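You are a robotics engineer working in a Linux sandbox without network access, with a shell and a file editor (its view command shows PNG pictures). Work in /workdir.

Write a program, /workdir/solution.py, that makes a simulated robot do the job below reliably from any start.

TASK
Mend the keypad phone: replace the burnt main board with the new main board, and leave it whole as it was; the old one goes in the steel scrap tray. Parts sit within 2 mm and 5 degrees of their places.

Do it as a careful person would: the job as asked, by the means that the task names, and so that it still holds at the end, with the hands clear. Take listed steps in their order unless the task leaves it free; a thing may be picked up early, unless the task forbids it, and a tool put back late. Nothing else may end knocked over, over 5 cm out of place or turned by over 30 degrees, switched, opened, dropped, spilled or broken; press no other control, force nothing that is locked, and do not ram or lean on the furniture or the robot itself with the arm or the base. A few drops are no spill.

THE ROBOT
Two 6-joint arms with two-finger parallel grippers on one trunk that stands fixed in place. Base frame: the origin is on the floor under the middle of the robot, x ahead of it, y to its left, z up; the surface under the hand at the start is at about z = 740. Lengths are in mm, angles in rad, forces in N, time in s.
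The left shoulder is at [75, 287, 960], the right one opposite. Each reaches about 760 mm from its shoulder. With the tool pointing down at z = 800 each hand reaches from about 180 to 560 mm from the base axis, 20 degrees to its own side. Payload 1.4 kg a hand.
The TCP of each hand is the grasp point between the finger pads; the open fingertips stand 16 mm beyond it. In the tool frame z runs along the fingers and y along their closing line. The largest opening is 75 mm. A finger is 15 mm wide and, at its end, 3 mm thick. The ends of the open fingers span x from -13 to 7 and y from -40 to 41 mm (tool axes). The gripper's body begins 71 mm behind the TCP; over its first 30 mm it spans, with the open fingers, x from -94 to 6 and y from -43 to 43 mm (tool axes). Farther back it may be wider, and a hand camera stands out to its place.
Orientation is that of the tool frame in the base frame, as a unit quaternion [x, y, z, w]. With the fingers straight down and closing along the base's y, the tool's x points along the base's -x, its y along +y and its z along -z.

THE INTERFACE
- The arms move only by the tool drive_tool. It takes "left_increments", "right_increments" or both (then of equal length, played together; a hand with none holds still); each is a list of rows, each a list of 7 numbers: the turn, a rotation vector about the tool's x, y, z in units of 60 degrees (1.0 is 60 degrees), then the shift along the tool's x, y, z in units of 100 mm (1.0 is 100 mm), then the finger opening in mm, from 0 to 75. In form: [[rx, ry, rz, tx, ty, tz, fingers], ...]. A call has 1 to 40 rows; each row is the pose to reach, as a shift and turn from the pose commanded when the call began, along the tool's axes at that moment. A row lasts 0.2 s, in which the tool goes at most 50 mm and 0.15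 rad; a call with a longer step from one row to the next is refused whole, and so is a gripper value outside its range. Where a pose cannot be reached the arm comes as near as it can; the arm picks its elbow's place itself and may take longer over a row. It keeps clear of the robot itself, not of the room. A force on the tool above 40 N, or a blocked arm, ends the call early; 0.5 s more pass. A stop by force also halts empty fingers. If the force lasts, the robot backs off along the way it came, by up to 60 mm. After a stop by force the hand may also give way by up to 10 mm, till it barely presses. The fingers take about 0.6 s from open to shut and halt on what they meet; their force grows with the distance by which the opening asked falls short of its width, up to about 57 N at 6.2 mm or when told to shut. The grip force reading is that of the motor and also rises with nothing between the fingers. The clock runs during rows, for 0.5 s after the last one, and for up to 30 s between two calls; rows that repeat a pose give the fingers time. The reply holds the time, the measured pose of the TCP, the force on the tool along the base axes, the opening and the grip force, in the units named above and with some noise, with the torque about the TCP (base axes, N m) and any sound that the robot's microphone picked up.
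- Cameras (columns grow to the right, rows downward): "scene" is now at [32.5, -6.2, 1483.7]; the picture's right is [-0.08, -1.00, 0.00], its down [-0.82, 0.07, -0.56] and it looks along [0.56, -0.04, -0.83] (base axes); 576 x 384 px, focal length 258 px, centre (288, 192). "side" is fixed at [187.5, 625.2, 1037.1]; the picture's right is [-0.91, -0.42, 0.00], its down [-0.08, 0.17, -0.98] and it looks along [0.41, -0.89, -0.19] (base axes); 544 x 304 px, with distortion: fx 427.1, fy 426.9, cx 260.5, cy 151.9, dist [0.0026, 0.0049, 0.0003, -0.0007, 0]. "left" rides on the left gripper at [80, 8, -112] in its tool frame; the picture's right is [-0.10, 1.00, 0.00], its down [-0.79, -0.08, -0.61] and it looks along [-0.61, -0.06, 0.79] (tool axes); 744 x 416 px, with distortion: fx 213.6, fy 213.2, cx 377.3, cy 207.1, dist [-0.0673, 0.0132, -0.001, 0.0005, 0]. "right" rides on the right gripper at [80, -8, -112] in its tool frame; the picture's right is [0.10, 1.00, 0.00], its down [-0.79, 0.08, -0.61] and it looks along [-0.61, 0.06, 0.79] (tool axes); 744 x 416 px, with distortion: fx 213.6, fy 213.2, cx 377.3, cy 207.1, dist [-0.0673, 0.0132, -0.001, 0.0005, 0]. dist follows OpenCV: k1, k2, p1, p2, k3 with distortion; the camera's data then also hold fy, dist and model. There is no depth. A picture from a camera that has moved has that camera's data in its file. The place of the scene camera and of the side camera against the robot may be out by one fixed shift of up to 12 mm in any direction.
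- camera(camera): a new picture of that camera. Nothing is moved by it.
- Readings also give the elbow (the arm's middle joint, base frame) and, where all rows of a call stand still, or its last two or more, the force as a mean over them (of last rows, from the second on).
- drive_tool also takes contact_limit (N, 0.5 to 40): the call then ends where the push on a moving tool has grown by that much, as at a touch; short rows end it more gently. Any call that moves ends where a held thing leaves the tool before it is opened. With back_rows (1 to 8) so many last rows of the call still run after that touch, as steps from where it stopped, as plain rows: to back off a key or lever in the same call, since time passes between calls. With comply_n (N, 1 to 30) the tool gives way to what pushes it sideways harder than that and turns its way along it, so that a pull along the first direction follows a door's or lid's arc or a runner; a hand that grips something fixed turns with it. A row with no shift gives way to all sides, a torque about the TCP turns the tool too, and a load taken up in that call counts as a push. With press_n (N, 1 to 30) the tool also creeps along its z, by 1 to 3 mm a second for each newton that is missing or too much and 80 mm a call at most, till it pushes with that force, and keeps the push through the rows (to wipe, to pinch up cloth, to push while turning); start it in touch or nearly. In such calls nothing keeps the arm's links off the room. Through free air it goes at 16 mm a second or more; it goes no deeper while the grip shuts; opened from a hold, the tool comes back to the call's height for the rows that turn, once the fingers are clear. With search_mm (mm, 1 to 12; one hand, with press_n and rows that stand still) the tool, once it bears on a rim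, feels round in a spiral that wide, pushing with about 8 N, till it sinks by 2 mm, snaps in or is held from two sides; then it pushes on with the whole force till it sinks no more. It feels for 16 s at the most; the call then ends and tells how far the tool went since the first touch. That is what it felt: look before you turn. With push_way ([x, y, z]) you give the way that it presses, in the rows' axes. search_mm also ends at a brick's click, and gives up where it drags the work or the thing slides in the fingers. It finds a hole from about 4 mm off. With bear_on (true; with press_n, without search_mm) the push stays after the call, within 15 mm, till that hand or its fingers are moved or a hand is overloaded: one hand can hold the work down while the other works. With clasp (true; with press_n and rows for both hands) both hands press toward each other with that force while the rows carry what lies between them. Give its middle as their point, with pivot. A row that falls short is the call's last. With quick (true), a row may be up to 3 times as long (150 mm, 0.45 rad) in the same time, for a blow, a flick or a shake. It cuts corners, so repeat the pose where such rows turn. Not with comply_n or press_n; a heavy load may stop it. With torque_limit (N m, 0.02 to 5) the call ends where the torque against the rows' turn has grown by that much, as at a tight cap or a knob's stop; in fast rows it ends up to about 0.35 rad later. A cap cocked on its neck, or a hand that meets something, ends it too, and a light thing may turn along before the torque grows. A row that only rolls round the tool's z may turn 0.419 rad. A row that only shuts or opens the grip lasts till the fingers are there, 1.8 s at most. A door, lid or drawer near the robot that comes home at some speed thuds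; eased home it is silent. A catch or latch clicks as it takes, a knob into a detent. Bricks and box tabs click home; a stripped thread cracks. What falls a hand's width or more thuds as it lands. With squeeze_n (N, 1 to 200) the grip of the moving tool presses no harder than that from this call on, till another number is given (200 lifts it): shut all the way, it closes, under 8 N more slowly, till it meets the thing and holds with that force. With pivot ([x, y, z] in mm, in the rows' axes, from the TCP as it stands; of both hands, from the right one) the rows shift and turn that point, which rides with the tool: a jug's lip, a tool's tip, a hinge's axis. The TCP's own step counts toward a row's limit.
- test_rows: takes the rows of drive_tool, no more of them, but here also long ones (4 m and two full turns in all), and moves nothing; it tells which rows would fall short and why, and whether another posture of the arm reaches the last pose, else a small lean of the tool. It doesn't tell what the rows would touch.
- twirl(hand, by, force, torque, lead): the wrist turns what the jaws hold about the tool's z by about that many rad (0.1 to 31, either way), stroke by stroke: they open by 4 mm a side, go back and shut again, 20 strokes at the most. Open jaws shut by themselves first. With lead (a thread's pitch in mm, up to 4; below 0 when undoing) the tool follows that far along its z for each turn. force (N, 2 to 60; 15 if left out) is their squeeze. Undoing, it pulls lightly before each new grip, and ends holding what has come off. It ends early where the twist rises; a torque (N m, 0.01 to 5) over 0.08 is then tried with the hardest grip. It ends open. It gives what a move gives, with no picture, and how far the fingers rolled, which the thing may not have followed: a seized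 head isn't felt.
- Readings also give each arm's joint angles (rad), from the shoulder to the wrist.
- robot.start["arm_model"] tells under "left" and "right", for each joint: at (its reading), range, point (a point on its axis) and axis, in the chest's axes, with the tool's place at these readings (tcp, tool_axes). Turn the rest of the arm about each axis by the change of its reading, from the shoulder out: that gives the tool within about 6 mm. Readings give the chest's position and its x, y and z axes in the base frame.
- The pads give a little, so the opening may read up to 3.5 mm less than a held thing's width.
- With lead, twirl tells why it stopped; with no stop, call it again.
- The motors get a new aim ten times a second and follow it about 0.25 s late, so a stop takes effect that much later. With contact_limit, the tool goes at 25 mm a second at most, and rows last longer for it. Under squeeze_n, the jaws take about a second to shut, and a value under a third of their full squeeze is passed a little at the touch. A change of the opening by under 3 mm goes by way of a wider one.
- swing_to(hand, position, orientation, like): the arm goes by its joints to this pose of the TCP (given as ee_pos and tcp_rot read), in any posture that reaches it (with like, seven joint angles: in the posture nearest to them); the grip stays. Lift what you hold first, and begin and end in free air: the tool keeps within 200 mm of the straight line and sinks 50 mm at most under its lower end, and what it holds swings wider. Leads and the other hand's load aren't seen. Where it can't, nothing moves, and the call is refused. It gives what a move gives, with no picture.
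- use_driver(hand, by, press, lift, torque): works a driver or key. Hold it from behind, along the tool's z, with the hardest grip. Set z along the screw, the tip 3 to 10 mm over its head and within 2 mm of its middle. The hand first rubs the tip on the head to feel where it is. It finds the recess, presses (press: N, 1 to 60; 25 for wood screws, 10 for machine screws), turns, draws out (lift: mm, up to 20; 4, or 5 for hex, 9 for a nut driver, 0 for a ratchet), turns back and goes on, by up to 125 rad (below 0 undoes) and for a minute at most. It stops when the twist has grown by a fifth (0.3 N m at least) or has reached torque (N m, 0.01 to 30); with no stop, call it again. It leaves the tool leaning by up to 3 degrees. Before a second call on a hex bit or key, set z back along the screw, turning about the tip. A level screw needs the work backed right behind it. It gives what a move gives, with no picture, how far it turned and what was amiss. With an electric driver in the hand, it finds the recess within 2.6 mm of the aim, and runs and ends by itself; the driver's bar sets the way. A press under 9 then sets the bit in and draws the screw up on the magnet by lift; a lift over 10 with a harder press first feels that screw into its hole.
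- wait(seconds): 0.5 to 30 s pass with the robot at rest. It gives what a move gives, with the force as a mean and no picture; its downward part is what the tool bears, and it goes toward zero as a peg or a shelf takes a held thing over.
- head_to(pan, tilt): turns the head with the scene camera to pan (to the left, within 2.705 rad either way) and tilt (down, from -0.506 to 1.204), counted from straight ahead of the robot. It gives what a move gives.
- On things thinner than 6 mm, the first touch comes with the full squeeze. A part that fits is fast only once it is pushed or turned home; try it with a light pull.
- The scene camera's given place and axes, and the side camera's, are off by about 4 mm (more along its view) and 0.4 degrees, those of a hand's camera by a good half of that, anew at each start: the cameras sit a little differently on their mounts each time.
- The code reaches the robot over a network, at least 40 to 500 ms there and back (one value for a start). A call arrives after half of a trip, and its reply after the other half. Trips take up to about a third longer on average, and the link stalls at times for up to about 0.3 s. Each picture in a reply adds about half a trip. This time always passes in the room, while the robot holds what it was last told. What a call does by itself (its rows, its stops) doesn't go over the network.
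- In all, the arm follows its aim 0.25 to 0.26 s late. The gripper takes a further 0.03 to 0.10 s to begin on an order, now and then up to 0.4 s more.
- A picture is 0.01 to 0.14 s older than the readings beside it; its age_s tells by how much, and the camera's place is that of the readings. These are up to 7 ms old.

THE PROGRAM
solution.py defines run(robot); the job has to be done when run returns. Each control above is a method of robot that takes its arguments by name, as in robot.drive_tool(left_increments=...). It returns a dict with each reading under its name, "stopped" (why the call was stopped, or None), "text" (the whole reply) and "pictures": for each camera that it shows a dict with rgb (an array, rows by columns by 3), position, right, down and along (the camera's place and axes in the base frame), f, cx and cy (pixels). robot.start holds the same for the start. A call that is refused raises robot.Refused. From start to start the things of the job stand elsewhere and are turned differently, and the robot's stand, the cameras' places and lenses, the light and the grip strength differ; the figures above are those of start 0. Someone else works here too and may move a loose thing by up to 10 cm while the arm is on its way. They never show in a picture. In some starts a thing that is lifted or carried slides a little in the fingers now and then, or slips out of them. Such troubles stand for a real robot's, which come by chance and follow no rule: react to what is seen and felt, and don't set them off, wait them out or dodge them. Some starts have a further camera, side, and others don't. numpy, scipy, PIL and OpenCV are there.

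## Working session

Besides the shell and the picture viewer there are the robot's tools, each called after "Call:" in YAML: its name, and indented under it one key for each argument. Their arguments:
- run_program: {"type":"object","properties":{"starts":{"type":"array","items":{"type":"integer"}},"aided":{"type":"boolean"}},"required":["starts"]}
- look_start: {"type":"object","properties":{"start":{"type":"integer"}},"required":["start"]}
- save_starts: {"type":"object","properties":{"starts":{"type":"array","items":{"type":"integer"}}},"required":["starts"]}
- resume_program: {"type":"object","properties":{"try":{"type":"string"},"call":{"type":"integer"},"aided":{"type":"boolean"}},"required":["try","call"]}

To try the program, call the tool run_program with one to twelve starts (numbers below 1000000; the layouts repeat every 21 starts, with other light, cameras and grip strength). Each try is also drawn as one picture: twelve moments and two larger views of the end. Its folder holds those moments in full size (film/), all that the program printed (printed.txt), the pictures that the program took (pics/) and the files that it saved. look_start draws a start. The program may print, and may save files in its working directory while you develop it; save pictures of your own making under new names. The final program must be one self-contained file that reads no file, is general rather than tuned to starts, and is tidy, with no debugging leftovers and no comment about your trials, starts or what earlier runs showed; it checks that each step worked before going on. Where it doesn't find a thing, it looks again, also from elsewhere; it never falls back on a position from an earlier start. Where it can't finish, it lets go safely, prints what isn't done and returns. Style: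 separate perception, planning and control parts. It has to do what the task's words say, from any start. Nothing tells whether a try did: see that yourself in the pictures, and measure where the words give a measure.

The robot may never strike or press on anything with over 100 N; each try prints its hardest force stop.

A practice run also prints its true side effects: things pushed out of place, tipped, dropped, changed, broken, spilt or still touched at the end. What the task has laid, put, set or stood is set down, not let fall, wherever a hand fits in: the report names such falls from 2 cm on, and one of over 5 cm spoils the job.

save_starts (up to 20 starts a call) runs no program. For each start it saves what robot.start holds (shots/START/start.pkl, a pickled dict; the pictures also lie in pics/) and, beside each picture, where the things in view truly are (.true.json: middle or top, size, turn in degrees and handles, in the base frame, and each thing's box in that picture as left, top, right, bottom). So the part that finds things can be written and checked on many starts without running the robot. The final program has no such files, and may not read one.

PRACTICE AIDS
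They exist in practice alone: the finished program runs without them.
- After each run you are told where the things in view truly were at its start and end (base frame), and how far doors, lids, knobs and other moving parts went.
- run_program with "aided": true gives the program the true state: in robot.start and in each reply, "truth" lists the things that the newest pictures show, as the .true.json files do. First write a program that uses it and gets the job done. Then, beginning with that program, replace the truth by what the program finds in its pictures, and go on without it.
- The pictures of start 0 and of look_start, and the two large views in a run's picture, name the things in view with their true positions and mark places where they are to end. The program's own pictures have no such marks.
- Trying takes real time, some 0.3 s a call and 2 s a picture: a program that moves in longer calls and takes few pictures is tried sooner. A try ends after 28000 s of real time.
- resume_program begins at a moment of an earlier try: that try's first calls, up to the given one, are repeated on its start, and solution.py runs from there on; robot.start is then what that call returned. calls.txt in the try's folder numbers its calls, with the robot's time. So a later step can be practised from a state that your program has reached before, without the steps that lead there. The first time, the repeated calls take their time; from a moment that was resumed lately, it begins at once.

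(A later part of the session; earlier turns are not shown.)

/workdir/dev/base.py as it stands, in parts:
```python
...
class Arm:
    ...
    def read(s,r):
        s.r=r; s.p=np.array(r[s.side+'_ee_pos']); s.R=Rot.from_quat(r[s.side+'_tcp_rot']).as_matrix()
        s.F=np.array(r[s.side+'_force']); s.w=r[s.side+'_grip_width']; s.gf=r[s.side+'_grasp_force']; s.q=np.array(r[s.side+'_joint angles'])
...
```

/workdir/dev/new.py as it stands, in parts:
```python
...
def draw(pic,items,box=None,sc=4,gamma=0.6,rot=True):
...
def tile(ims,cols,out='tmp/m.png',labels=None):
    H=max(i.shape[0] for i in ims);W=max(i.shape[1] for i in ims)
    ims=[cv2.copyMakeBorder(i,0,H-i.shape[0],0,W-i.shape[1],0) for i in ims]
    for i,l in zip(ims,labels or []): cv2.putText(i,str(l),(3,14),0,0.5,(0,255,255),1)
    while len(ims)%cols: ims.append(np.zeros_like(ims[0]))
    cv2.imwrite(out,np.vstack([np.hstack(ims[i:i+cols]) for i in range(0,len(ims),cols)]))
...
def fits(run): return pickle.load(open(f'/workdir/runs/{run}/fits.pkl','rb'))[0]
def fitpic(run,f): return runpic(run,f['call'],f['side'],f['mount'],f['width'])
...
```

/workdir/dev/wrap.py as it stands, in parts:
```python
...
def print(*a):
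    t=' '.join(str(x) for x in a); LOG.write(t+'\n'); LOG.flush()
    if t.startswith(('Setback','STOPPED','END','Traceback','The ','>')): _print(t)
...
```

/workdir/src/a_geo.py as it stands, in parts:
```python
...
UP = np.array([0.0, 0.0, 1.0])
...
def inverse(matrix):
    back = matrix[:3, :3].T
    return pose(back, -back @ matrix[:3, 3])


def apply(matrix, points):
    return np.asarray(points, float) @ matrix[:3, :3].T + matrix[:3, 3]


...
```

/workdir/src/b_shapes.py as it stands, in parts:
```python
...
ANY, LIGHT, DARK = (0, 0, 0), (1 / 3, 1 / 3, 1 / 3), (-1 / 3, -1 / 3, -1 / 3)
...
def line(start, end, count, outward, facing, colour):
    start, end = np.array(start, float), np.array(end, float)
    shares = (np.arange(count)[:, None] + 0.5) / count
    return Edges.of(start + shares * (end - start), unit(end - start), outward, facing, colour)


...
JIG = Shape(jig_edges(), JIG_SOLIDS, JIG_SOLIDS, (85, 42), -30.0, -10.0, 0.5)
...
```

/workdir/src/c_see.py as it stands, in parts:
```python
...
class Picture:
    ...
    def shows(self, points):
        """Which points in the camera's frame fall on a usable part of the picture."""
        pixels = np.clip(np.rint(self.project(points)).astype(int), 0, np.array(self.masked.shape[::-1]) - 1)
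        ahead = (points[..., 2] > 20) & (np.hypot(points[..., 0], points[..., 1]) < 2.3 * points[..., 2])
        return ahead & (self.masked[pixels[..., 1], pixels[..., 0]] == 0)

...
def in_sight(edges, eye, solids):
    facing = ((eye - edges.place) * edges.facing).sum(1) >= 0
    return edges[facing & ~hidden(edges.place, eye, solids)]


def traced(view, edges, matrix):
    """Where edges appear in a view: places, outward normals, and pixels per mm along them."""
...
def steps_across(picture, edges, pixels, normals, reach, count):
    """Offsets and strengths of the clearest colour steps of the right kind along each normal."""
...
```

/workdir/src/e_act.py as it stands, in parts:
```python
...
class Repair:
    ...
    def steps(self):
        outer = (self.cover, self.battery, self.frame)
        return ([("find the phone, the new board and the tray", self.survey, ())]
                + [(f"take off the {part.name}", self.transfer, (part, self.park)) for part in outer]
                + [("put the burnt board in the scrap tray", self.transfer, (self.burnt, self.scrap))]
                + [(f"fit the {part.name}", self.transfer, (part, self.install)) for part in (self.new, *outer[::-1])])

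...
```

Call:
run_program:
  starts: [2,6,7,9,10,11,13,14,15,16,17,18]
  aided: true

```text
start 2: the program ran to its end; ended at 300 s after 129 calls; force stops 0; side effects: none; picture: runs/024_start2/film.png
truly, at the start (base frame, mm): new main board middle [471.0, 182.0, 758.0], turned -117.0 degrees; front shell middle [507.0, 15.0, 769.0], turned -90.0 degrees; red back cover middle [507.0, 15.0, 776.0], turned -90.0 degrees; scrap top [512.0, -180.0, 746.0], turned -90.0 degrees; steel scrap tray middle [512.0, -180.0, 751.0], turned -90.0 degrees; parts stand middle [471.0, 182.0, 748.0], turned -117.0 degrees; parts stand middle [625.0, -155.0, 748.0], turned -90.0 degrees; blue main board middle [538.0, 377.0, 755.0], turned -90.0 degrees
truly, at the end (base frame, mm): new main board middle [507.0, 15.0, 775.0], turned -90.0 degrees; blue phone battery middle [331.0, -131.0, 743.0], turned -86.0 degrees; front shell middle [507.0, 15.0, 769.0], turned -90.0 degrees; grey middle frame middle [507.0, 15.0, 775.0], turned -90.0 degrees; red back cover middle [389.0, 16.0, 746.0], turned -90.0 degrees; burnt main board middle [518.0, -181.0, 750.0], turned -90.0 degrees; scrap top [512.0, -180.0, 746.0], turned -90.0 degrees; parts stand middle [471.0, 182.0, 748.0], turned -117.0 degrees; steel scrap tray middle [512.0, -180.0, 751.0], turned -90.0 degrees; parts stand middle [625.0, -155.0, 748.0], turned -90.0 degrees; blue main board middle [538.0, 377.0, 755.0], turned -90.0 degrees; white speaker cover middle [612.0, 389.0, 752.0], turned -90.0 degrees; leaflet middle [865.0, -75.0, 873.0], turned -87.0 degrees; parts stand middle [610.0, 425.0, 748.0], turned -90.0 degrees
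Setback: the battery is not seen where it should be.
Traceback (most recent call last):
  File "solution.py", line 1265, in run
    try: action(*arguments)
         ~~~~~~^^^^^^^^^^^^
  File "solution.py", line 1012, in transfer
    self.recover(part)
    ~~~~~~~~~~~~^^^^^^
  File "solution.py", line 1043, in recover
    for thing in [self.tray] * self.tray.lost + [part]:
                 ~~~~~~~~~~~~^~~~~~~~~~~~~~~~
TypeError: can't multiply sequence by non-int of type 'numpy.bool'

END t 299.1 calls 129 pics 38 real 545 cpu 34

start 6: the program ran to its end; ended at 341 s after 162 calls; force stops 0; side effects: none; picture: runs/024_start6/film.png
truly, at the start (base frame, mm): new main board middle [460.0, 221.0, 758.0], turned -108.0 degrees; front shell middle [507.0, 15.0, 769.0], turned -90.0 degrees; red back cover middle [507.0, 15.0, 776.0], turned -90.0 degrees; scrap top [512.0, -180.0, 746.0], turned -90.0 degrees; steel scrap tray middle [512.0, -180.0, 751.0], turned -90.0 degrees; parts stand middle [460.0, 221.0, 748.0], turned -108.0 degrees; parts stand middle [625.0, -155.0, 748.0], turned -90.0 degrees; blue main board middle [538.0, 377.0, 755.0], turned -90.0 degrees
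truly, at the end (base frame, mm): new main board middle [507.0, 15.0, 775.0], turned -90.0 degrees; front shell middle [507.0, 15.0, 769.0], turned -90.0 degrees; red back cover middle [507.0, 15.0, 776.0], turned -90.0 degrees; burnt main board middle [517.0, -181.0, 750.0], turned -91.0 degrees; scrap top [512.0, -180.0, 746.0], turned -90.0 degrees; parts stand middle [460.0, 221.0, 748.0], turned -108.0 degrees; steel scrap tray middle [512.0, -180.0, 751.0], turned -90.0 degrees; blue main board middle [538.0, 377.0, 755.0], turned -90.0 degrees; black phone battery middle [538.0, 459.0, 757.0], turned -90.0 degrees
END t 341.1 calls 162 pics 50 real 697 cpu 40

start 7: the program ran to its end; ended at 337 s after 160 calls; force stops 0; side effects: none; picture: runs/024_start7/film.png
truly, at the start (base frame, mm): new main board middle [504.0, 222.0, 758.0], turned -96.0 degrees; front shell middle [507.0, 15.0, 769.0], turned -90.0 degrees; red back cover middle [507.0, 15.0, 776.0], turned -90.0 degrees; scrap top [512.0, -180.0, 746.0], turned -90.0 degrees; steel scrap tray middle [512.0, -180.0, 751.0], turned -90.0 degrees; parts stand middle [504.0, 222.0, 748.0], turned -96.0 degrees; parts stand middle [625.0, -155.0, 748.0], turned -90.0 degrees; blue main board middle [538.0, 377.0, 755.0], turned -90.0 degrees
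truly, at the end (base frame, mm): new main board middle [507.0, 15.0, 775.0], turned -90.0 degrees; front shell middle [507.0, 15.0, 769.0], turned -90.0 degrees; red back cover middle [507.0, 15.0, 776.0], turned -90.0 degrees; burnt main board middle [518.0, -180.0, 750.0], turned -91.0 degrees; scrap top [512.0, -180.0, 746.0], turned -90.0 degrees; parts stand middle [504.0, 222.0, 748.0], turned -96.0 degrees; steel scrap tray middle [512.0, -180.0, 751.0], turned -90.0 degrees; blue main board middle [538.0, 377.0, 755.0], turned -90.0 degrees; black phone battery middle [538.0, 459.0, 757.0], turned -90.0 degrees
END t 336.9 calls 160 pics 50 real 686 cpu 38

start 9: the program ran to its end; ended at 353 s after 164 calls; force stops 0; side effects: none; picture: runs/024_start9/film.png
truly, at the start (base frame, mm): new main board middle [521.0, 347.0, 758.0], turned -57.0 degrees; front shell middle [507.0, 115.0, 769.0], turned -90.0 degrees; red back cover middle [507.0, 115.0, 776.0], turned -90.0 degrees; scrap top [512.0, -80.0, 746.0], turned -90.0 degrees; steel scrap tray middle [512.0, -80.0, 751.0], turned -90.0 degrees; parts stand middle [521.0, 347.0, 748.0], turned -57.0 degrees; blue main board middle [538.0, 477.0, 755.0], turned -90.0 degrees; parts stand middle [625.0, -55.0, 748.0], turned -90.0 degrees
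truly, at the end (base frame, mm): new main board middle [507.0, 115.0, 775.0], turned -90.0 degrees; front shell middle [507.0, 115.0, 769.0], turned -90.0 degrees; red back cover middle [507.0, 115.0, 776.0], turned -90.0 degrees; burnt main board middle [512.0, -84.0, 750.0], turned -91.0 degrees; scrap top [512.0, -80.0, 746.0], turned -90.0 degrees; parts stand middle [521.0, 347.0, 748.0], turned -57.0 degrees; blue main board middle [538.0, 477.0, 755.0], turned -90.0 degrees; steel scrap tray middle [512.0, -80.0, 751.0], turned -90.0 degrees
END t 353.1 calls 164 pics 51 real 728 cpu 34

start 10: the program ran to its end; ended at 348 s after 174 calls; force stops 0; side effects: none; picture: runs/024_start10/film.png
truly, at the start (base frame, mm): new main board middle [574.0, 290.0, 758.0], turned -66.0 degrees; front shell middle [507.0, 65.0, 769.0], turned -90.0 degrees; red back cover middle [507.0, 65.0, 776.0], turned -90.0 degrees; scrap top [512.0, -130.0, 746.0], turned -90.0 degrees; steel scrap tray middle [512.0, -130.0, 751.0], turned -90.0 degrees; parts stand middle [574.0, 290.0, 748.0], turned -66.0 degrees; parts stand middle [625.0, -105.0, 748.0], turned -90.0 degrees; blue main board middle [538.0, 427.0, 755.0], turned -90.0 degrees
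truly, at the end (base frame, mm): new main board middle [507.0, 65.0, 775.0], turned -90.0 degrees; front shell middle [507.0, 65.0, 769.0], turned -90.0 degrees; red back cover middle [507.0, 65.0, 776.0], turned -90.0 degrees; burnt main board middle [515.0, -131.0, 750.0], turned -91.0 degrees; scrap top [512.0, -130.0, 746.0], turned -90.0 degrees; steel scrap tray middle [512.0, -130.0, 751.0], turned -90.0 degrees; blue main board middle [538.0, 427.0, 755.0], turned -90.0 degrees; parts stand middle [574.0, 290.0, 748.0], turned -66.0 degrees; black phone battery middle [538.0, 509.0, 757.0], turned -90.0 degrees
END t 348.3 calls 174 pics 56 real 698 cpu 41

start 11: the program ran to its end; ended at 305 s after 157 calls; force stops 0; side effects: none; picture: runs/024_start11/film.png
truly, at the start (base frame, mm): new main board middle [460.0, 248.0, 758.0], turned -66.0 degrees; front shell middle [507.0, 15.0, 769.0], turned -90.0 degrees; red back cover middle [507.0, 15.0, 776.0], turned -90.0 degrees; scrap top [512.0, -180.0, 746.0], turned -90.0 degrees; parts stand middle [460.0, 248.0, 748.0], turned -66.0 degrees; steel scrap tray middle [512.0, -180.0, 751.0], turned -90.0 degrees; parts stand middle [625.0, -155.0, 748.0], turned -90.0 degrees; blue main board middle [538.0, 377.0, 755.0], turned -90.0 degrees
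truly, at the end (base frame, mm): new main board middle [507.0, 15.0, 775.0], turned -90.0 degrees; front shell middle [507.0, 15.0, 769.0], turned -90.0 degrees; red back cover middle [507.0, 15.0, 776.0], turned -90.0 degrees; burnt main board middle [519.0, -183.0, 750.0], turned -91.0 degrees; scrap top [512.0, -180.0, 746.0], turned -90.0 degrees; parts stand middle [460.0, 248.0, 748.0], turned -66.0 degrees; steel scrap tray middle [512.0, -180.0, 751.0], turned -90.0 degrees; blue main board middle [538.0, 377.0, 755.0], turned -90.0 degrees; black phone battery middle [538.0, 459.0, 757.0], turned -90.0 degrees
END t 304.6 calls 157 pics 49 real 593 cpu 39

start 13: the program ran to its end; ended at 331 s after 166 calls; force stops 0; side effects: none; picture: runs/024_start13/film.png
truly, at the start (base frame, mm): new main board middle [576.0, 193.0, 758.0], turned -94.0 degrees; front shell middle [507.0, 15.0, 769.0], turned -90.0 degrees; red back cover middle [507.0, 15.0, 776.0], turned -90.0 degrees; scrap top [512.0, -180.0, 746.0], turned -90.0 degrees; steel scrap tray middle [512.0, -180.0, 751.0], turned -90.0 degrees; parts stand middle [625.0, -155.0, 748.0], turned -90.0 degrees; parts stand middle [576.0, 193.0, 748.0], turned -94.0 degrees; blue main board middle [538.0, 377.0, 755.0], turned -90.0 degrees
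truly, at the end (base frame, mm): new main board middle [507.0, 15.0, 775.0], turned -90.0 degrees; front shell middle [507.0, 15.0, 769.0], turned -90.0 degrees; red back cover middle [507.0, 15.0, 776.0], turned -90.0 degrees; burnt main board middle [517.0, -181.0, 750.0], turned -91.0 degrees; scrap top [512.0, -180.0, 746.0], turned -90.0 degrees; blue main board middle [538.0, 377.0, 755.0], turned -90.0 degrees; steel scrap tray middle [512.0, -180.0, 751.0], turned -90.0 degrees; black phone battery middle [538.0, 459.0, 757.0], turned -90.0 degrees; parts stand middle [576.0, 193.0, 748.0], turned -94.0 degrees
END t 330.6 calls 166 pics 50 real 643 cpu 36

start 14: the program ran to its end; ended at 310 s after 156 calls; force stops 0; side effects: none; picture: runs/024_start14/film.png
truly, at the start (base frame, mm): new main board middle [573.0, 294.0, 758.0], turned -111.0 degrees; front shell middle [507.0, 65.0, 769.0], turned -90.0 degrees; red back cover middle [507.0, 65.0, 776.0], turned -90.0 degrees; scrap top [512.0, -130.0, 746.0], turned -90.0 degrees; steel scrap tray middle [512.0, -130.0, 751.0], turned -90.0 degrees; parts stand middle [573.0, 294.0, 748.0], turned -111.0 degrees; blue main board middle [538.0, 427.0, 755.0], turned -90.0 degrees; black phone battery middle [538.0, 509.0, 757.0], turned -90.0 degrees; white speaker cover middle [612.0, 439.0, 752.0], turned -90.0 degrees; parts stand middle [625.0, -105.0, 748.0], turned -90.0 degrees
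truly, at the end (base frame, mm): new main board middle [507.0, 65.0, 775.0], turned -90.0 degrees; front shell middle [507.0, 65.0, 769.0], turned -90.0 degrees; red back cover middle [507.0, 65.0, 776.0], turned -90.0 degrees; burnt main board middle [517.0, -132.0, 750.0], turned -90.0 degrees; scrap top [512.0, -130.0, 746.0], turned -90.0 degrees; steel scrap tray middle [512.0, -130.0, 751.0], turned -90.0 degrees; blue main board middle [538.0, 427.0, 755.0], turned -90.0 degrees; parts stand middle [573.0, 294.0, 748.0], turned -111.0 degrees; black phone battery middle [538.0, 509.0, 757.0], turned -90.0 degrees
END t 309.7 calls 156 pics 49 real 625 cpu 37

start 15: the program ran to its end; ended at 292 s after 132 calls; force stops 0; side effects: none; picture: runs/024_start15/film.png
truly, at the start (base frame, mm): new main board middle [565.0, 240.0, 758.0], turned -129.0 degrees; front shell middle [507.0, 15.0, 769.0], turned -90.0 degrees; red back cover middle [507.0, 15.0, 776.0], turned -90.0 degrees; scrap top [512.0, -180.0, 746.0], turned -90.0 degrees; steel scrap tray middle [512.0, -180.0, 751.0], turned -90.0 degrees; parts stand middle [565.0, 240.0, 748.0], turned -129.0 degrees; parts stand middle [625.0, -155.0, 748.0], turned -90.0 degrees; blue main board middle [538.0, 377.0, 755.0], turned -90.0 degrees
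truly, at the end (base frame, mm): new main board middle [507.0, 15.0, 775.0], turned -90.0 degrees; blue phone battery middle [403.0, -126.0, 743.0], turned -90.0 degrees; front shell middle [507.0, 15.0, 769.0], turned -90.0 degrees; grey middle frame middle [507.0, 15.0, 775.0], turned -90.0 degrees; red back cover middle [390.0, 17.0, 746.0], turned -90.0 degrees; burnt main board middle [517.0, -180.0, 750.0], turned -91.0 degrees; scrap top [512.0, -180.0, 746.0], turned -90.0 degrees; steel scrap tray middle [512.0, -180.0, 751.0], turned -90.0 degrees; parts stand middle [565.0, 240.0, 748.0], turned -129.0 degrees; parts stand middle [625.0, -155.0, 748.0], turned -90.0 degrees; blue main board middle [538.0, 377.0, 755.0], turned -90.0 degrees; leaflet middle [853.0, 61.0, 873.0], turned -89.0 degrees; white speaker cover middle [612.0, 389.0, 752.0], turned -90.0 degrees; parts stand middle [610.0, 425.0, 748.0], turned -90.0 degrees
Setback: the middle frame is not in its seat.
Traceback (most recent call last):
  File "solution.py", line 1265, in run
    try: action(*arguments)
         ~~~~~~^^^^^^^^^^^^
  File "solution.py", line 1012, in transfer
    self.recover(part)
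    ~~~~~~~~~~~~^^^^^^
  File "solution.py", line 1043, in recover
    for thing in [self.tray] * self.tray.lost + [part]:
                 ~~~~~~~~~~~~^~~~~~~~~~~~~~~~
TypeError: can't multiply sequence by non-int of type 'numpy.bool'

END t 291.2 calls 132 pics 40 real 544 cpu 38

start 16: the program ran to its end; ended at 365 s after 171 calls; force stops 0; side effects: none; picture: runs/024_start16/film.png
truly, at the start (base frame, mm): new main board middle [558.0, 173.0, 758.0], turned -121.0 degrees; front shell middle [507.0, 15.0, 769.0], turned -90.0 degrees; red back cover middle [507.0, 15.0, 776.0], turned -90.0 degrees; scrap top [512.0, -180.0, 746.0], turned -90.0 degrees; steel scrap tray middle [512.0, -180.0, 751.0], turned -90.0 degrees; parts stand middle [558.0, 173.0, 748.0], turned -121.0 degrees; parts stand middle [625.0, -155.0, 748.0], turned -90.0 degrees; blue main board middle [538.0, 377.0, 755.0], turned -90.0 degrees; black phone battery middle [538.0, 459.0, 757.0], turned -90.0 degrees; white speaker cover middle [612.0, 389.0, 752.0], turned -90.0 degrees
truly, at the end (base frame, mm): new main board middle [507.0, 15.0, 775.0], turned -90.0 degrees; front shell middle [507.0, 15.0, 769.0], turned -90.0 degrees; red back cover middle [507.0, 15.0, 776.0], turned -90.0 degrees; burnt main board middle [524.0, -182.0, 750.0], turned -90.0 degrees; scrap top [512.0, -180.0, 746.0], turned -90.0 degrees; steel scrap tray middle [512.0, -180.0, 751.0], turned -90.0 degrees; blue main board middle [538.0, 377.0, 755.0], turned -90.0 degrees; black phone battery middle [538.0, 459.0, 757.0], turned -90.0 degrees; parts stand middle [558.0, 173.0, 748.0], turned -121.0 degrees
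END t 365.4 calls 171 pics 53 real 712 cpu 41

start 17: the program ran to its end; ended at 347 s after 160 calls; force stops 0; side effects: none; picture: runs/024_start17/film.png
truly, at the start (base frame, mm): new main board middle [549.0, 209.0, 758.0], turned -117.0 degrees; front shell middle [507.0, 15.0, 769.0], turned -90.0 degrees; red back cover middle [507.0, 15.0, 776.0], turned -90.0 degrees; scrap top [512.0, -180.0, 746.0], turned -90.0 degrees; steel scrap tray middle [512.0, -180.0, 751.0], turned -90.0 degrees; parts stand middle [625.0, -155.0, 748.0], turned -90.0 degrees; parts stand middle [549.0, 209.0, 748.0], turned -117.0 degrees
truly, at the end (base frame, mm): new main board middle [507.0, 15.0, 775.0], turned -90.0 degrees; front shell middle [507.0, 15.0, 769.0], turned -90.0 degrees; red back cover middle [507.0, 15.0, 776.0], turned -90.0 degrees; burnt main board middle [517.0, -180.0, 750.0], turned -90.0 degrees; scrap top [512.0, -180.0, 746.0], turned -90.0 degrees; steel scrap tray middle [512.0, -180.0, 751.0], turned -90.0 degrees; blue main board middle [538.0, 377.0, 755.0], turned -90.0 degrees; parts stand middle [549.0, 209.0, 748.0], turned -117.0 degrees; black phone battery middle [538.0, 459.0, 757.0], turned -90.0 degrees
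END t 346.4 calls 160 pics 49 real 645 cpu 38

start 18: the program ran to its end; ended at 353 s after 159 calls; force stops 0; side effects: none; picture: runs/024_start18/film.png
truly, at the start (base frame, mm): new main board middle [573.0, 219.0, 758.0], turned -100.0 degrees; front shell middle [507.0, 65.0, 769.0], turned -90.0 degrees; red back cover middle [507.0, 65.0, 776.0], turned -90.0 degrees; scrap top [512.0, -130.0, 746.0], turned -90.0 degrees; steel scrap tray middle [512.0, -130.0, 751.0], turned -90.0 degrees; parts stand middle [625.0, -105.0, 748.0], turned -90.0 degrees; parts stand middle [573.0, 219.0, 748.0], turned -100.0 degrees; blue main board middle [538.0, 427.0, 755.0], turned -90.0 degrees
truly, at the end (base frame, mm): new main board middle [507.0, 65.0, 775.0], turned -90.0 degrees; front shell middle [507.0, 65.0, 769.0], turned -90.0 degrees; red back cover middle [507.0, 65.0, 776.0], turned -90.0 degrees; burnt main board middle [517.0, -134.0, 750.0], turned -90.0 degrees; scrap top [512.0, -130.0, 746.0], turned -90.0 degrees; steel scrap tray middle [512.0, -130.0, 751.0], turned -90.0 degrees; blue main board middle [538.0, 427.0, 755.0], turned -90.0 degrees; parts stand middle [573.0, 219.0, 748.0], turned -100.0 degrees
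END t 352.8 calls 159 pics 47 real 714 cpu 40
```

```bash
cd /workdir; cat > dev/summ.py <<'E'
import sys,re,glob,numpy as np
for pat in sys.argv[1:]:
  for d in sorted(glob.glob(f'/workdir/runs/{pat}_start*'),key=lambda s:int(s.split('start')[1])):
    L=open(d+'/log.txt').read().split('\n'); mn={}; steps=[]; cur=dict(p=0,l=0,i=0); jump=0; grips=[]; slide=[]; last=None
    for l in L:
        for n,s,a,b in re.findall(r'(JIG|COV|BAT|FRA|BOA|TRA) (\d\.\d\d) j([\d.]+)/([\d.]+)',l):
            mn[n]=min(mn.get(n,1),float(s))
        m=re.match(r'  #\d+ (\w+) (\w+) [\d.]+ j([\d.]+)/([\d.]+)',l)
        if m:
            k={'pick':'p','line_up':'l','install':'i'}.get(m[1])
            if k: cur[k]+=1
            if m[1] in('lift','line_up','install','scrap') and m[2]!='JIG' and (float(m[3])>2.6 or float(m[4])>2): slide.append(l.split()[0]+m[2]+m[3]+'/'+m[4])
        m=re.match(r'    grip .* (left|right) lean (\d+)',l)
        if m: grips.append(m[1][0]+m[2])
        if l.startswith('Done'):
            steps.append('%d'%cur['p']+('/%d/%d'%(cur['l'],cur['i']-2) if cur['l'] else '')); cur=dict(p=0,l=0,i=0)
    print(d.split('/')[-1],' '.join(steps[1:]),'|',' '.join('%s%.2f'%(k[:2],v) for k,v in sorted(mn.items())),'|',''.join(grips[1:]),' '.join(slide))
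E
python3 dev/summ.py 024; grep -B8 Setback runs/024_start15/log.txt | cut -c1-170;  grep -B3 Setback runs/024_start2/log.txt | cut -c1-170
```

```text
024_start2 1 1 1 1 1/2/1 1/2/1 | BA0.00 BO0.49 CO0.97 FR0.78 JI0.64 TR0.57 | l30l35l30r40l20l30l35 
024_start6 1 2 1 1 1/1/1 1/1/1 1/2/1 1/1/1 | BA0.89 BO0.49 CO0.97 FR0.72 JI0.64 TR0.61 | l30l35l30r35l20l30l35l30 
024_start7 1 1 1 1 1/1/1 1/2/1 1/1/1 1/2/1 | BA0.93 BO0.59 CO0.93 FR0.81 JI0.66 TR0.63 | l35l35l35r35l20l35l35l35 
024_start9 1 1 1 1 1/1/1 1/3/2 1/1/1 1/1/2 | BA0.98 BO0.62 CO0.98 FR0.71 JI0.78 TR0.68 | l15l15l15l25l15l15l15l15 #68TRA3.0/2.3
024_start10 1 1 1 1 1/1/1 1/3/3 1/3/2 1/3/1 | BA0.96 BO0.58 CO0.98 FR0.70 JI0.68 TR0.63 | l20l25l20l35l15l20l25l20 #115FRA1.5/4.3 #117FRA1.8/2.1
024_start11 1 1 1 1 1/1/1 1/1/1 1/1/1 1/2/1 | BA0.93 BO0.56 CO0.98 FR0.69 JI0.66 TR0.68 | l25l30l25r35l15l25l30l25 #66BOA5.3/5.3
024_start13 1 1 1 1 1/1/1 1/1/1 1/1/1 1/2/2 | BA0.77 BO0.57 CO0.95 FR0.76 JI0.72 TR0.59 | l30r30l30r35l20l30r30l30 #84BOA3.1/0.2
024_start14 1 1 1 1 1/2/1 1/1/1 1/2/1 1/1/1 | BA0.93 BO0.54 CO0.93 FR0.66 JI0.73 TR0.54 | l15l20l15l35l20l15l20l15 #69TRA3.1/1.3
024_start15 1 1 1 1 1/4/3 | BA0.87 BO0.56 CO0.95 FR0.69 JI0.68 TR0.62 | l25l30l25r35l20l25 
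024_start16 1 1 1 1 1/1/1 1/1/1 1/1/1 1/4/3 | BA0.88 BO0.50 CO0.95 FR0.76 JI0.64 TR0.60 | l30l30l30r40l20l30l30l30 #71BOA1.3/3.0 #71TRA7.1/1.8
024_start17 1 1 1 1 1/1/1 1/1/1 1/1/1 1/2/1 | BA0.90 BO0.53 CO0.93 FR0.75 JI0.62 TR0.56 | l35l35l35r40l20l35l35l35 
024_start18 1 1 1 1 1/1/1 1/1/1 1/1/1 1/1/1 | BA0.82 BO0.51 CO0.94 FR0.65 JI0.64 TR0.55 | l20l25l20l35l20l20l25l20 
  #110 inspect FRA 0.93 j0.6/0.2 at[391.2 171.0 736.9] y-91 t0.8 tips[-1.9 2.6 37.9 38.0] T[389, 164, 744] -90/0
  #112 pick FRA 0.95 j1.5/0.2 at[390.3 169.8 737.0] y-91 t0.7 tips[-4.3 0.1 0.9 0.9] T[389, 164, 744] -90/0
  #115 lift FRA 0.81 j0.4/0.4 at[388.2 170.7 761.1] y-91 t0.4 tips[-4.4 -0.2 0.7 1.0] T[386, 164, 768] -90/1
  #118 install FRA 0.80 j0.3/0.2 JIG 0.74 j0.9/0.1 seat[-2.1 2.5 31.7 0.4 -0.1 0.0] tips[-4.1 -0.1 0.6 0.8] T[510, 17, 806] -90/0
  #120 line_up FRA 0.83 j0.7/0.3 JIG 0.79 j0.9/0.2 seat[ 0.3 0.0 8.4 -0.2 -0.1 -0.3] tips[-4.6 -0.0 1.1 1.4] T[507, 15, 784] -90/0
   #121 t275 ['heard: snap']
  #122 install FRA 0.69 j1.3/1.1 JIG 0.69 j1.4/0.5 seat[-1.1 0.0 0.0 0.6 -1.1 -0.0] tips[-3.3 -0.1 1.0 1.0] T[507, 15, 775] -90/0
  #126 install JIG 0.73 j1.7/0.4 FRA 0.70 j1.6/3.0 seat[-0.8 -0.1 -1.5 2.0 -3.7 0.8] tips[-3.3 -1.9 27.1 24.9] T[507, 15, 775] -90/0
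Setback: the middle frame is not in its seat.
STATE 7 at call 121 t 284.8 pics 36
    grip battery left lean 35 ease 0.87
  #123 inspect BAT 0.00 j0.1/0.0 at[ 412.0 -115.4 736.9] y-91 t0.5 tips[10.1 1.4 45.1 45.2] T[331, -131, 743] -86/0
Setback: the battery is not seen where it should be.
```

```bash
cd /workdir; cat >> dev/new.py <<'E'
def support(pic,E,M,solids=()):
    E=in_sight(E,inverse(M)[:3,3],solids); E=E[pic.shows(apply(M,E.place))]; px,nr,sc=traced(pic,E,M); o,w=steps_across(pic,E,px,nr,3,3)
    return E,np.minimum(1.5*(w*np.exp(-.5*(o/.5)**2)).max(1),1)
def showfit(run,f,sc=5,edges=None,M=None,dots=True):
    pic=fitpic(run,f); M=f['pose'] if M is None else M; E,g=support(pic,edges or globals()[f['shape']].edges,M,f['solids'])
    return draw(pic,[(E[g>0.6],M,(0,255,0)),(E[g<=0.6],M,(0,0,255))],sc=sc)
E
cat > tmp/s6.py <<'E'
exec(open('dev/new.py').read())
ims=[];lab=[]
for run in ('024_start2','024_start6','024_start16','024_start18'):
    F=[f for f in fits(run) if f['shape']=='BOARD']; f=min(F,key=lambda f:f['score']); print(run,' '.join('%d:%s%.2f'%(g['call'],g['where'][:2],g['score']) for g in F))
    ims.append(showfit(run,f,4)); lab.append('%s %d %s %.2f'%(run,f['call'],f['where'],f['score']))
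tile(ims,2,labels=lab)
E
python3 tmp/s6.py
```

```text
024_start2 59:in0.65 61:pi0.49 64:li0.59 66:sc0.54 73:sc0.70 78:in0.83 80:pi0.78 83:li0.88 86:in0.82 90:li0.83 92:li0.82 94:in0.79 98:in0.83
024_start6 61:in0.63 63:pi0.49 66:li0.61 68:sc0.59 75:sc0.67 80:in0.73 82:pi0.69 85:li0.78 88:in0.77 91:li0.80 93:in0.77 97:in0.78
024_start16 57:in0.63 60:pi0.50 63:li0.58 65:sc0.64 71:sc0.64 76:in0.80 79:pi0.78 82:li0.82 85:in0.79 88:li0.78 90:in0.76 94:in0.77
024_start18 55:in0.60 57:pi0.55 60:li0.59 62:sc0.51 68:sc0.58 72:in0.66 74:pi0.63 77:li0.68 80:in0.73 84:li0.75 86:in0.74 90:in0.73
```

View /workdir/tmp/m.png

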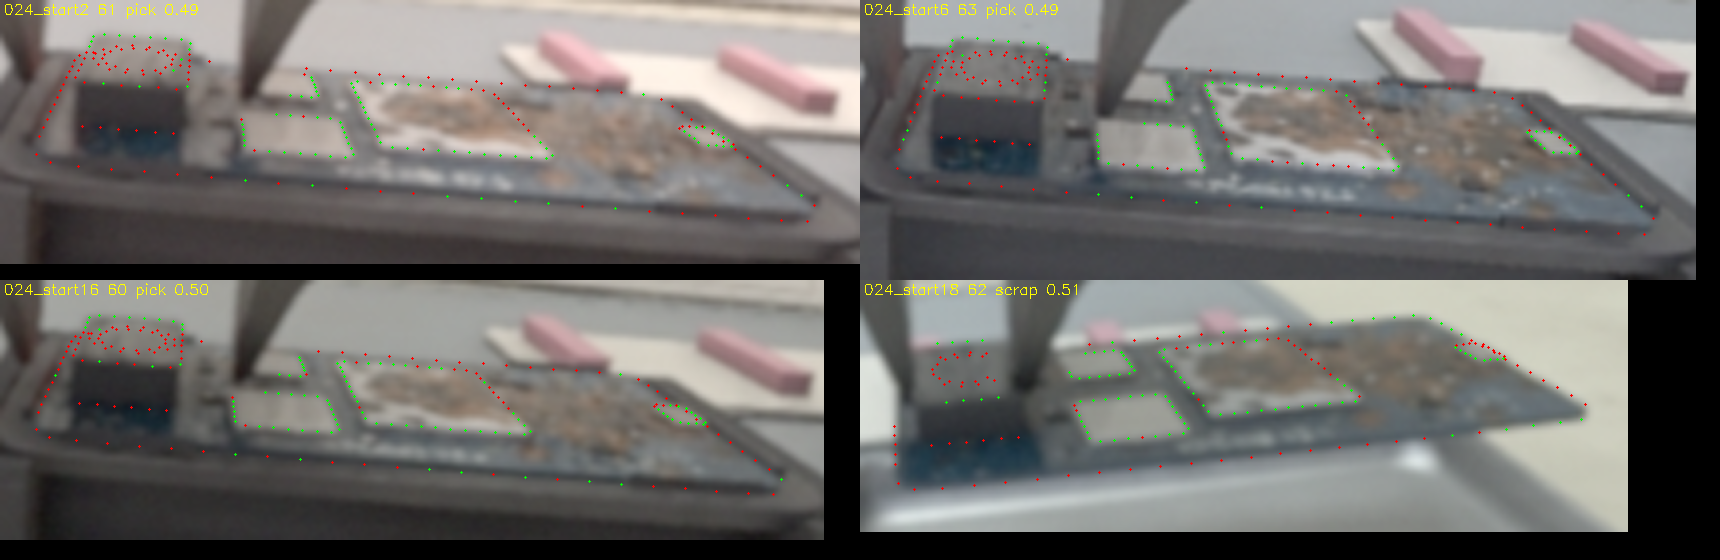

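```bash
cd /workdir; grep -A4 -B2 "#66 " runs/024_start11/log.txt | cut -c1-160; grep -A4 -B2 "#84 " runs/024_start13/log.txt | cut -c1-160; grep -A8 -B4 "#115 " runs/024_start10/log.txt | cut -c1-160; grep "BAT 0.[78]" runs/024_start13/log.txt | cut -c1-160;  cat > tmp/s6.py <<'E'
exec(open('dev/new.py').read())
ims=[];lab=[]
for run,c in (('024_start15',126),('024_start15',122),('024_start10',115),('024_start15',115),('022_start0',115),('022_start0',109)):
    f=[f for f in fits(run) if f['shape']=='FRAME' and f['call']==c][0]
    ims.append(showfit(run,f,4.5)); lab.append('%s %d %s %.2f'%(run,f['call'],f['where'],f['score']))
tile(ims,3,labels=lab)
E
python3 tmp/s6.py
```

```text
  #61 pick JIG 0.75 j0.9/0.2 BOA 0.56 j0.3/0.6 seat[ 0.2 0.3 0.1 0.5 -0.2 -0.2] tips[-44.7 -3.2 3.2 3.2] T[507, 15, 775] -90/0
  #64 lift BOA 0.66 j0.2/0.2 JIG 0.86 j1.1/0.2 seat[ 1.2 -1.4 21.4 -0.1 -0.4 -0.1] tips[-44.3 -3.0 3.0 3.0] T[506, 14, 796] -90/1
  #66 scrap BOA 0.66 j5.3/5.3 TRA 0.77 j4.0/3.6 at[ 514.9 -188.7 783.4] y-90 t5.0 tips[-44.1 -3.5 5.0 3.4] T[511, -180, 790] -92/6
  #73 scrap BOA 0.73 j2.0/0.6 at[ 522.7 -190.8 743.2] y-90 t1.1 tips[-43.1 -5.8 32.1 30.7] T[519, -183, 750] -91/0
  #73 scrap TRA 0.68 j1.1/0.6 at[ 517.4 -187.9 743.8] y91 t3.7 T[512, -180, 751] -90/0
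Done: put the burnt board in the scrap tray
STATE 5 at call 74 t 148.0 pics 20
  #79 inspect BOA 0.81 j12.6/3.2 at[584.9 174.4 755.8] y-92 t1.9 tips[-55.5 -7.7 40.0 40.3] T[576, 193, 758] -94/0
  #81 pick BOA 0.79 j2.6/0.3 at[585.8 176.8 756.3] y-92 t1.8 tips[-41.5 -4.2 3.2 3.2] T[576, 193, 758] -94/0
  #84 lift BOA 0.81 j3.1/0.2 at[583.8 174.4 777.7] y-92 t2.6 tips[-44.3 -3.9 3.7 3.8] T[574, 191, 779] -94/1
  #87 install BOA 0.83 j0.0/0.1 JIG 0.91 j5.6/1.6 seat[-2.3 -6.6 25.7 1.3 0.1 -0.8] tips[-44.2 -3.9 3.7 3.8] T[500, 18, 800] -91/1
  #89 line_up BOA 0.83 j0.0/0.1 JIG 0.93 j0.5/0.1 seat[-0.9 -1.0 4.6 -0.2 0.0 0.0] tips[-44.2 -3.9 3.8 3.8] T[506, 16, 779] -90/0
  #91 install BOA 0.80 j0.2/0.3 JIG 0.96 j1.0/0.3 seat[ 0.0 0.4 -0.2 0.1 -0.1 -0.1] tips[-44.3 -4.2 4.0 4.1] T[507, 15, 775] -90/0
  #95 install JIG 0.86 j1.2/0.2 BOA 0.81 j0.4/0.4 seat[ 0.1 0.6 -0.5 0.4 -0.1 -0.3] tips[-45.2 -5.7 29.3 29.5] T[507, 15, 775] -90/0
  #107 line_up FRA 0.81 j0.2/0.1 JIG 0.95 j0.5/0.3 seat[-0.5 0.1 9.3 -0.1 0.2 0.1] tips[-4.4 0.0 2.3 2.6] T[507, 66, 785] -90/1
  #109 install FRA 0.83 j0.3/0.4 JIG 0.76 j1.0/0.3 seat[-1.0 2.0 4.0 0.8 0.6 0.5] tips[-4.2 -0.1 2.2 2.2] T[509, 66, 779] -90/1
  #113 line_up FRA 0.82 j0.8/0.6 JIG 0.95 j1.2/0.2 seat[-0.0 -0.3 9.4 -0.8 0.4 0.0] tips[-3.7 0.0 1.4 1.9] T[507, 65, 784] -90/1
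   #114 t234 ['heard: snap']
  #115 install FRA 0.72 j1.5/4.3 JIG 0.76 j1.0/0.6 seat[-1.2 -0.2 -1.2 2.2 -3.2 0.8] tips[-2.5 0.3 3.6 2.2] T[507, 65, 775] -90/0
  #117 install FRA 0.79 j1.8/2.1 JIG 0.72 j1.1/0.6 seat[-1.5 -0.1 0.1 0.7 -0.0 -0.1] tips[-2.5 -0.2 2.0 0.3] T[507, 65, 775] -90/0
  #121 install JIG 0.84 j1.6/0.8 FRA 0.73 j1.4/0.2 seat[-0.1 0.1 0.2 0.9 0.1 -0.1] tips[-3.7 0.6 29.1 26.4] T[507, 65, 775] -90/0
Done: fit the middle frame
STATE 7 at call 122 t 248.6 pics 37
    grip battery left lean 25 ease 0.91
  #124 inspect BAT 1.00 j0.6/0.2 at[405.9 -72.0 738.3] y-91 t0.3 tips[11.4 1.5 43.1 43.4] T[401, -78, 743] -90/0
  #126 pick BAT 1.00 j0.4/0.1 at[406.0 -72.3 738.4] y-91 t0.3 tips[8.1 0.7 4.9 4.8] T[401, -78, 743] -90/0
  #129 lift BAT 1.00 j0.4/0.2 at[404.7 -69.7 758.8] y-91 t0.4 tips[ 8.0 -0.1 5.0 5.0] T[399, -76, 763] -90/1
  #26 inspect JIG 0.85 j6.2/0.6 BAT 0.83 j0.6/0.2 seat[ 0.4 0.0 0.4 -0.0 -0.2 0.1] tips[ 9.1 2.6 41.8 41.6] T[507, 3, 777] -90/0
  #28 pick JIG 0.83 j1.8/0.2 BAT 0.77 j0.3/0.1 seat[-0.3 0.0 -0.0 -0.0 0.1 0.0] tips[17.0 -0.1 6.1 6.2] T[507, 3, 777] -90/0
  #31 lift BAT 0.87 j0.7/0.3 JIG 0.95 j0.7/0.1 seat[ 0.7 -1.2 22.6 -0.6 -0.2 0.1] tips[16.6 -0.2 6.4 6.5] T[506, 2, 800] -90/1
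  #128 install BAT 0.88 j0.1/0.2 JIG 0.96 j0.5/0.3 seat[-1.0 0.5 30.4 0.2 0.0 -0.3] tips[14.5 -0.2 6.8 6.5] T[508, 4, 807] -90/0
  #132 install BAT 0.77 j0.4/0.2 JIG 0.85 j1.4/0.3 seat[ 0.1 -0.2 0.2 -0.2 -0.1 0.1] tips[14.7 -0.1 6.7 6.5] T[507, 3, 777] -90/0
  #136 install JIG 0.85 j1.5/0.2 BAT 0.82 j0.3/0.2 seat[ 0.3 0.0 0.3 -0.2 -0.2 -0.0] tips[15.5 -2.3 31.1 31.0] T[507, 3, 777] -90/0
```

View /workdir/tmp/m.png

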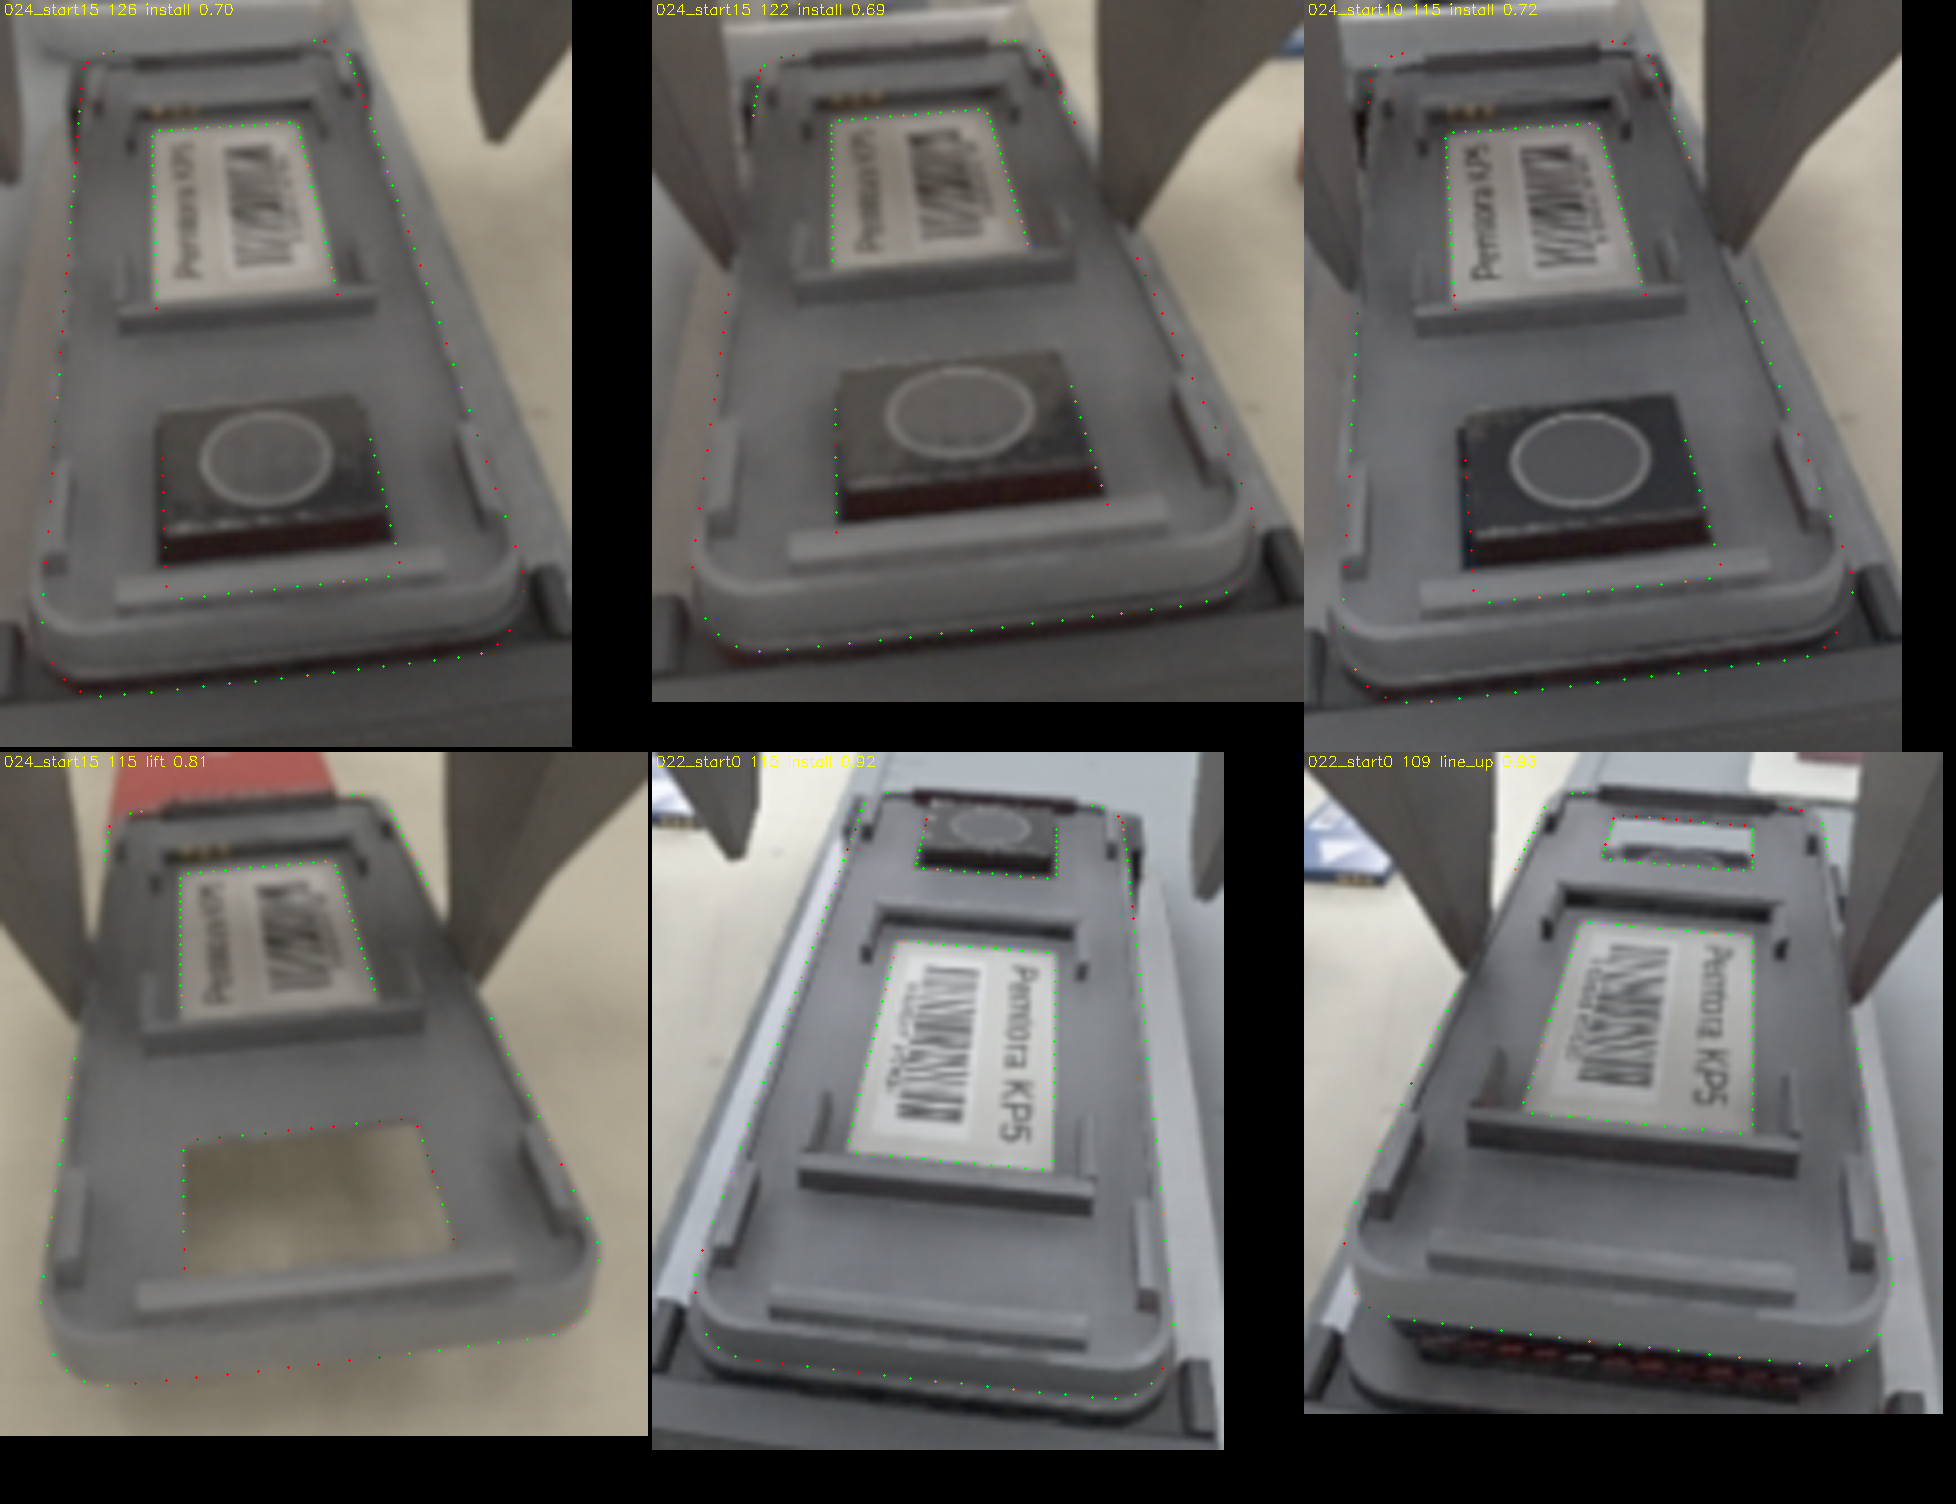

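```bash
cd /workdir; cat > tmp/s7.py <<'E'
exec(open('dev/new.py').read())
V=[]
for run in ('022_start0','022_start1','024_start9','024_start10','024_start13','024_start14','024_start7'):
    for f in fits(run):
        if f['shape']=='FRAME' and f['score']>0.88: V.append((fitpic(run,f),f['pose'],f['side']))
print(len(V),sum(v[2]=='right' for v in V))
def sup(E):
    t=[]
    for p,M,s in V:
        e=in_sight(E,inverse(M)[:3,3],[])
        if len(e):
            px,nr,sc=traced(p,e,M); o,w=steps_across(p,e,px,nr,3,3); t.append(np.minimum(1.5*(w*np.exp(-.5*(o/.5)**2)).max(1),1).mean())
    return np.mean(t)
for name,face,xs in (('near outer',-1,np.arange(-19,-15,.25)),('near inner',1,np.arange(-17,-12,.25)),('far inner',-1,np.arange(36,41,.25)),('far outer',1,np.arange(38,43,.25))):
    s=[sup(line((x,-16,4.25),(x,16,4.25),10,-UP,(face,0,0),DARK)) for x in xs]; x=xs[np.argmax(s)]
    zs=np.arange(5.5,10.5,.2); t=[sup(line((x,-16,z),(x,16,z),10,UP,(face,0,0),DARK)) for z in zs]
    print(name,x,'%.2f'%max(s),'top %.1f %.2f'%(zs[np.argmax(t)],max(t)))
for face in(-1,1):
  for z in (5.4,):
    xs=face*np.arange(56,64,.25)
    for col in (LIGHT,DARK):
        s=[sup(line((x,-16,z),(x,16,z),10,-UP,(face,0,0),col)) for x in xs]; print(face,z,col[0]>0,' '.join('%.2f:%.2f'%(x,v) for x,v in zip(xs,s) if v>0.35))
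E
python3 tmp/s7.py
```

```text
34 11
near outer -18.0 0.92 top 8.9 0.55
near inner -15.0 0.94 top 8.7 0.92
far inner 36.0 0.72 top 8.5 0.70
far outer 41.75 0.99 top 8.7 1.00
-1 5.4 True -61.50:0.36
-1 5.4 False -56.00:0.36 -59.75:0.39 -60.00:0.56 -60.25:0.59 -60.50:0.46
1 5.4 True 57.50:0.62 57.75:0.66 58.00:0.69 58.25:0.49 58.50:0.39 61.25:0.55 61.50:0.61 61.75:0.37
1 5.4 False 59.75:0.71 60.00:0.93 60.25:0.71
```

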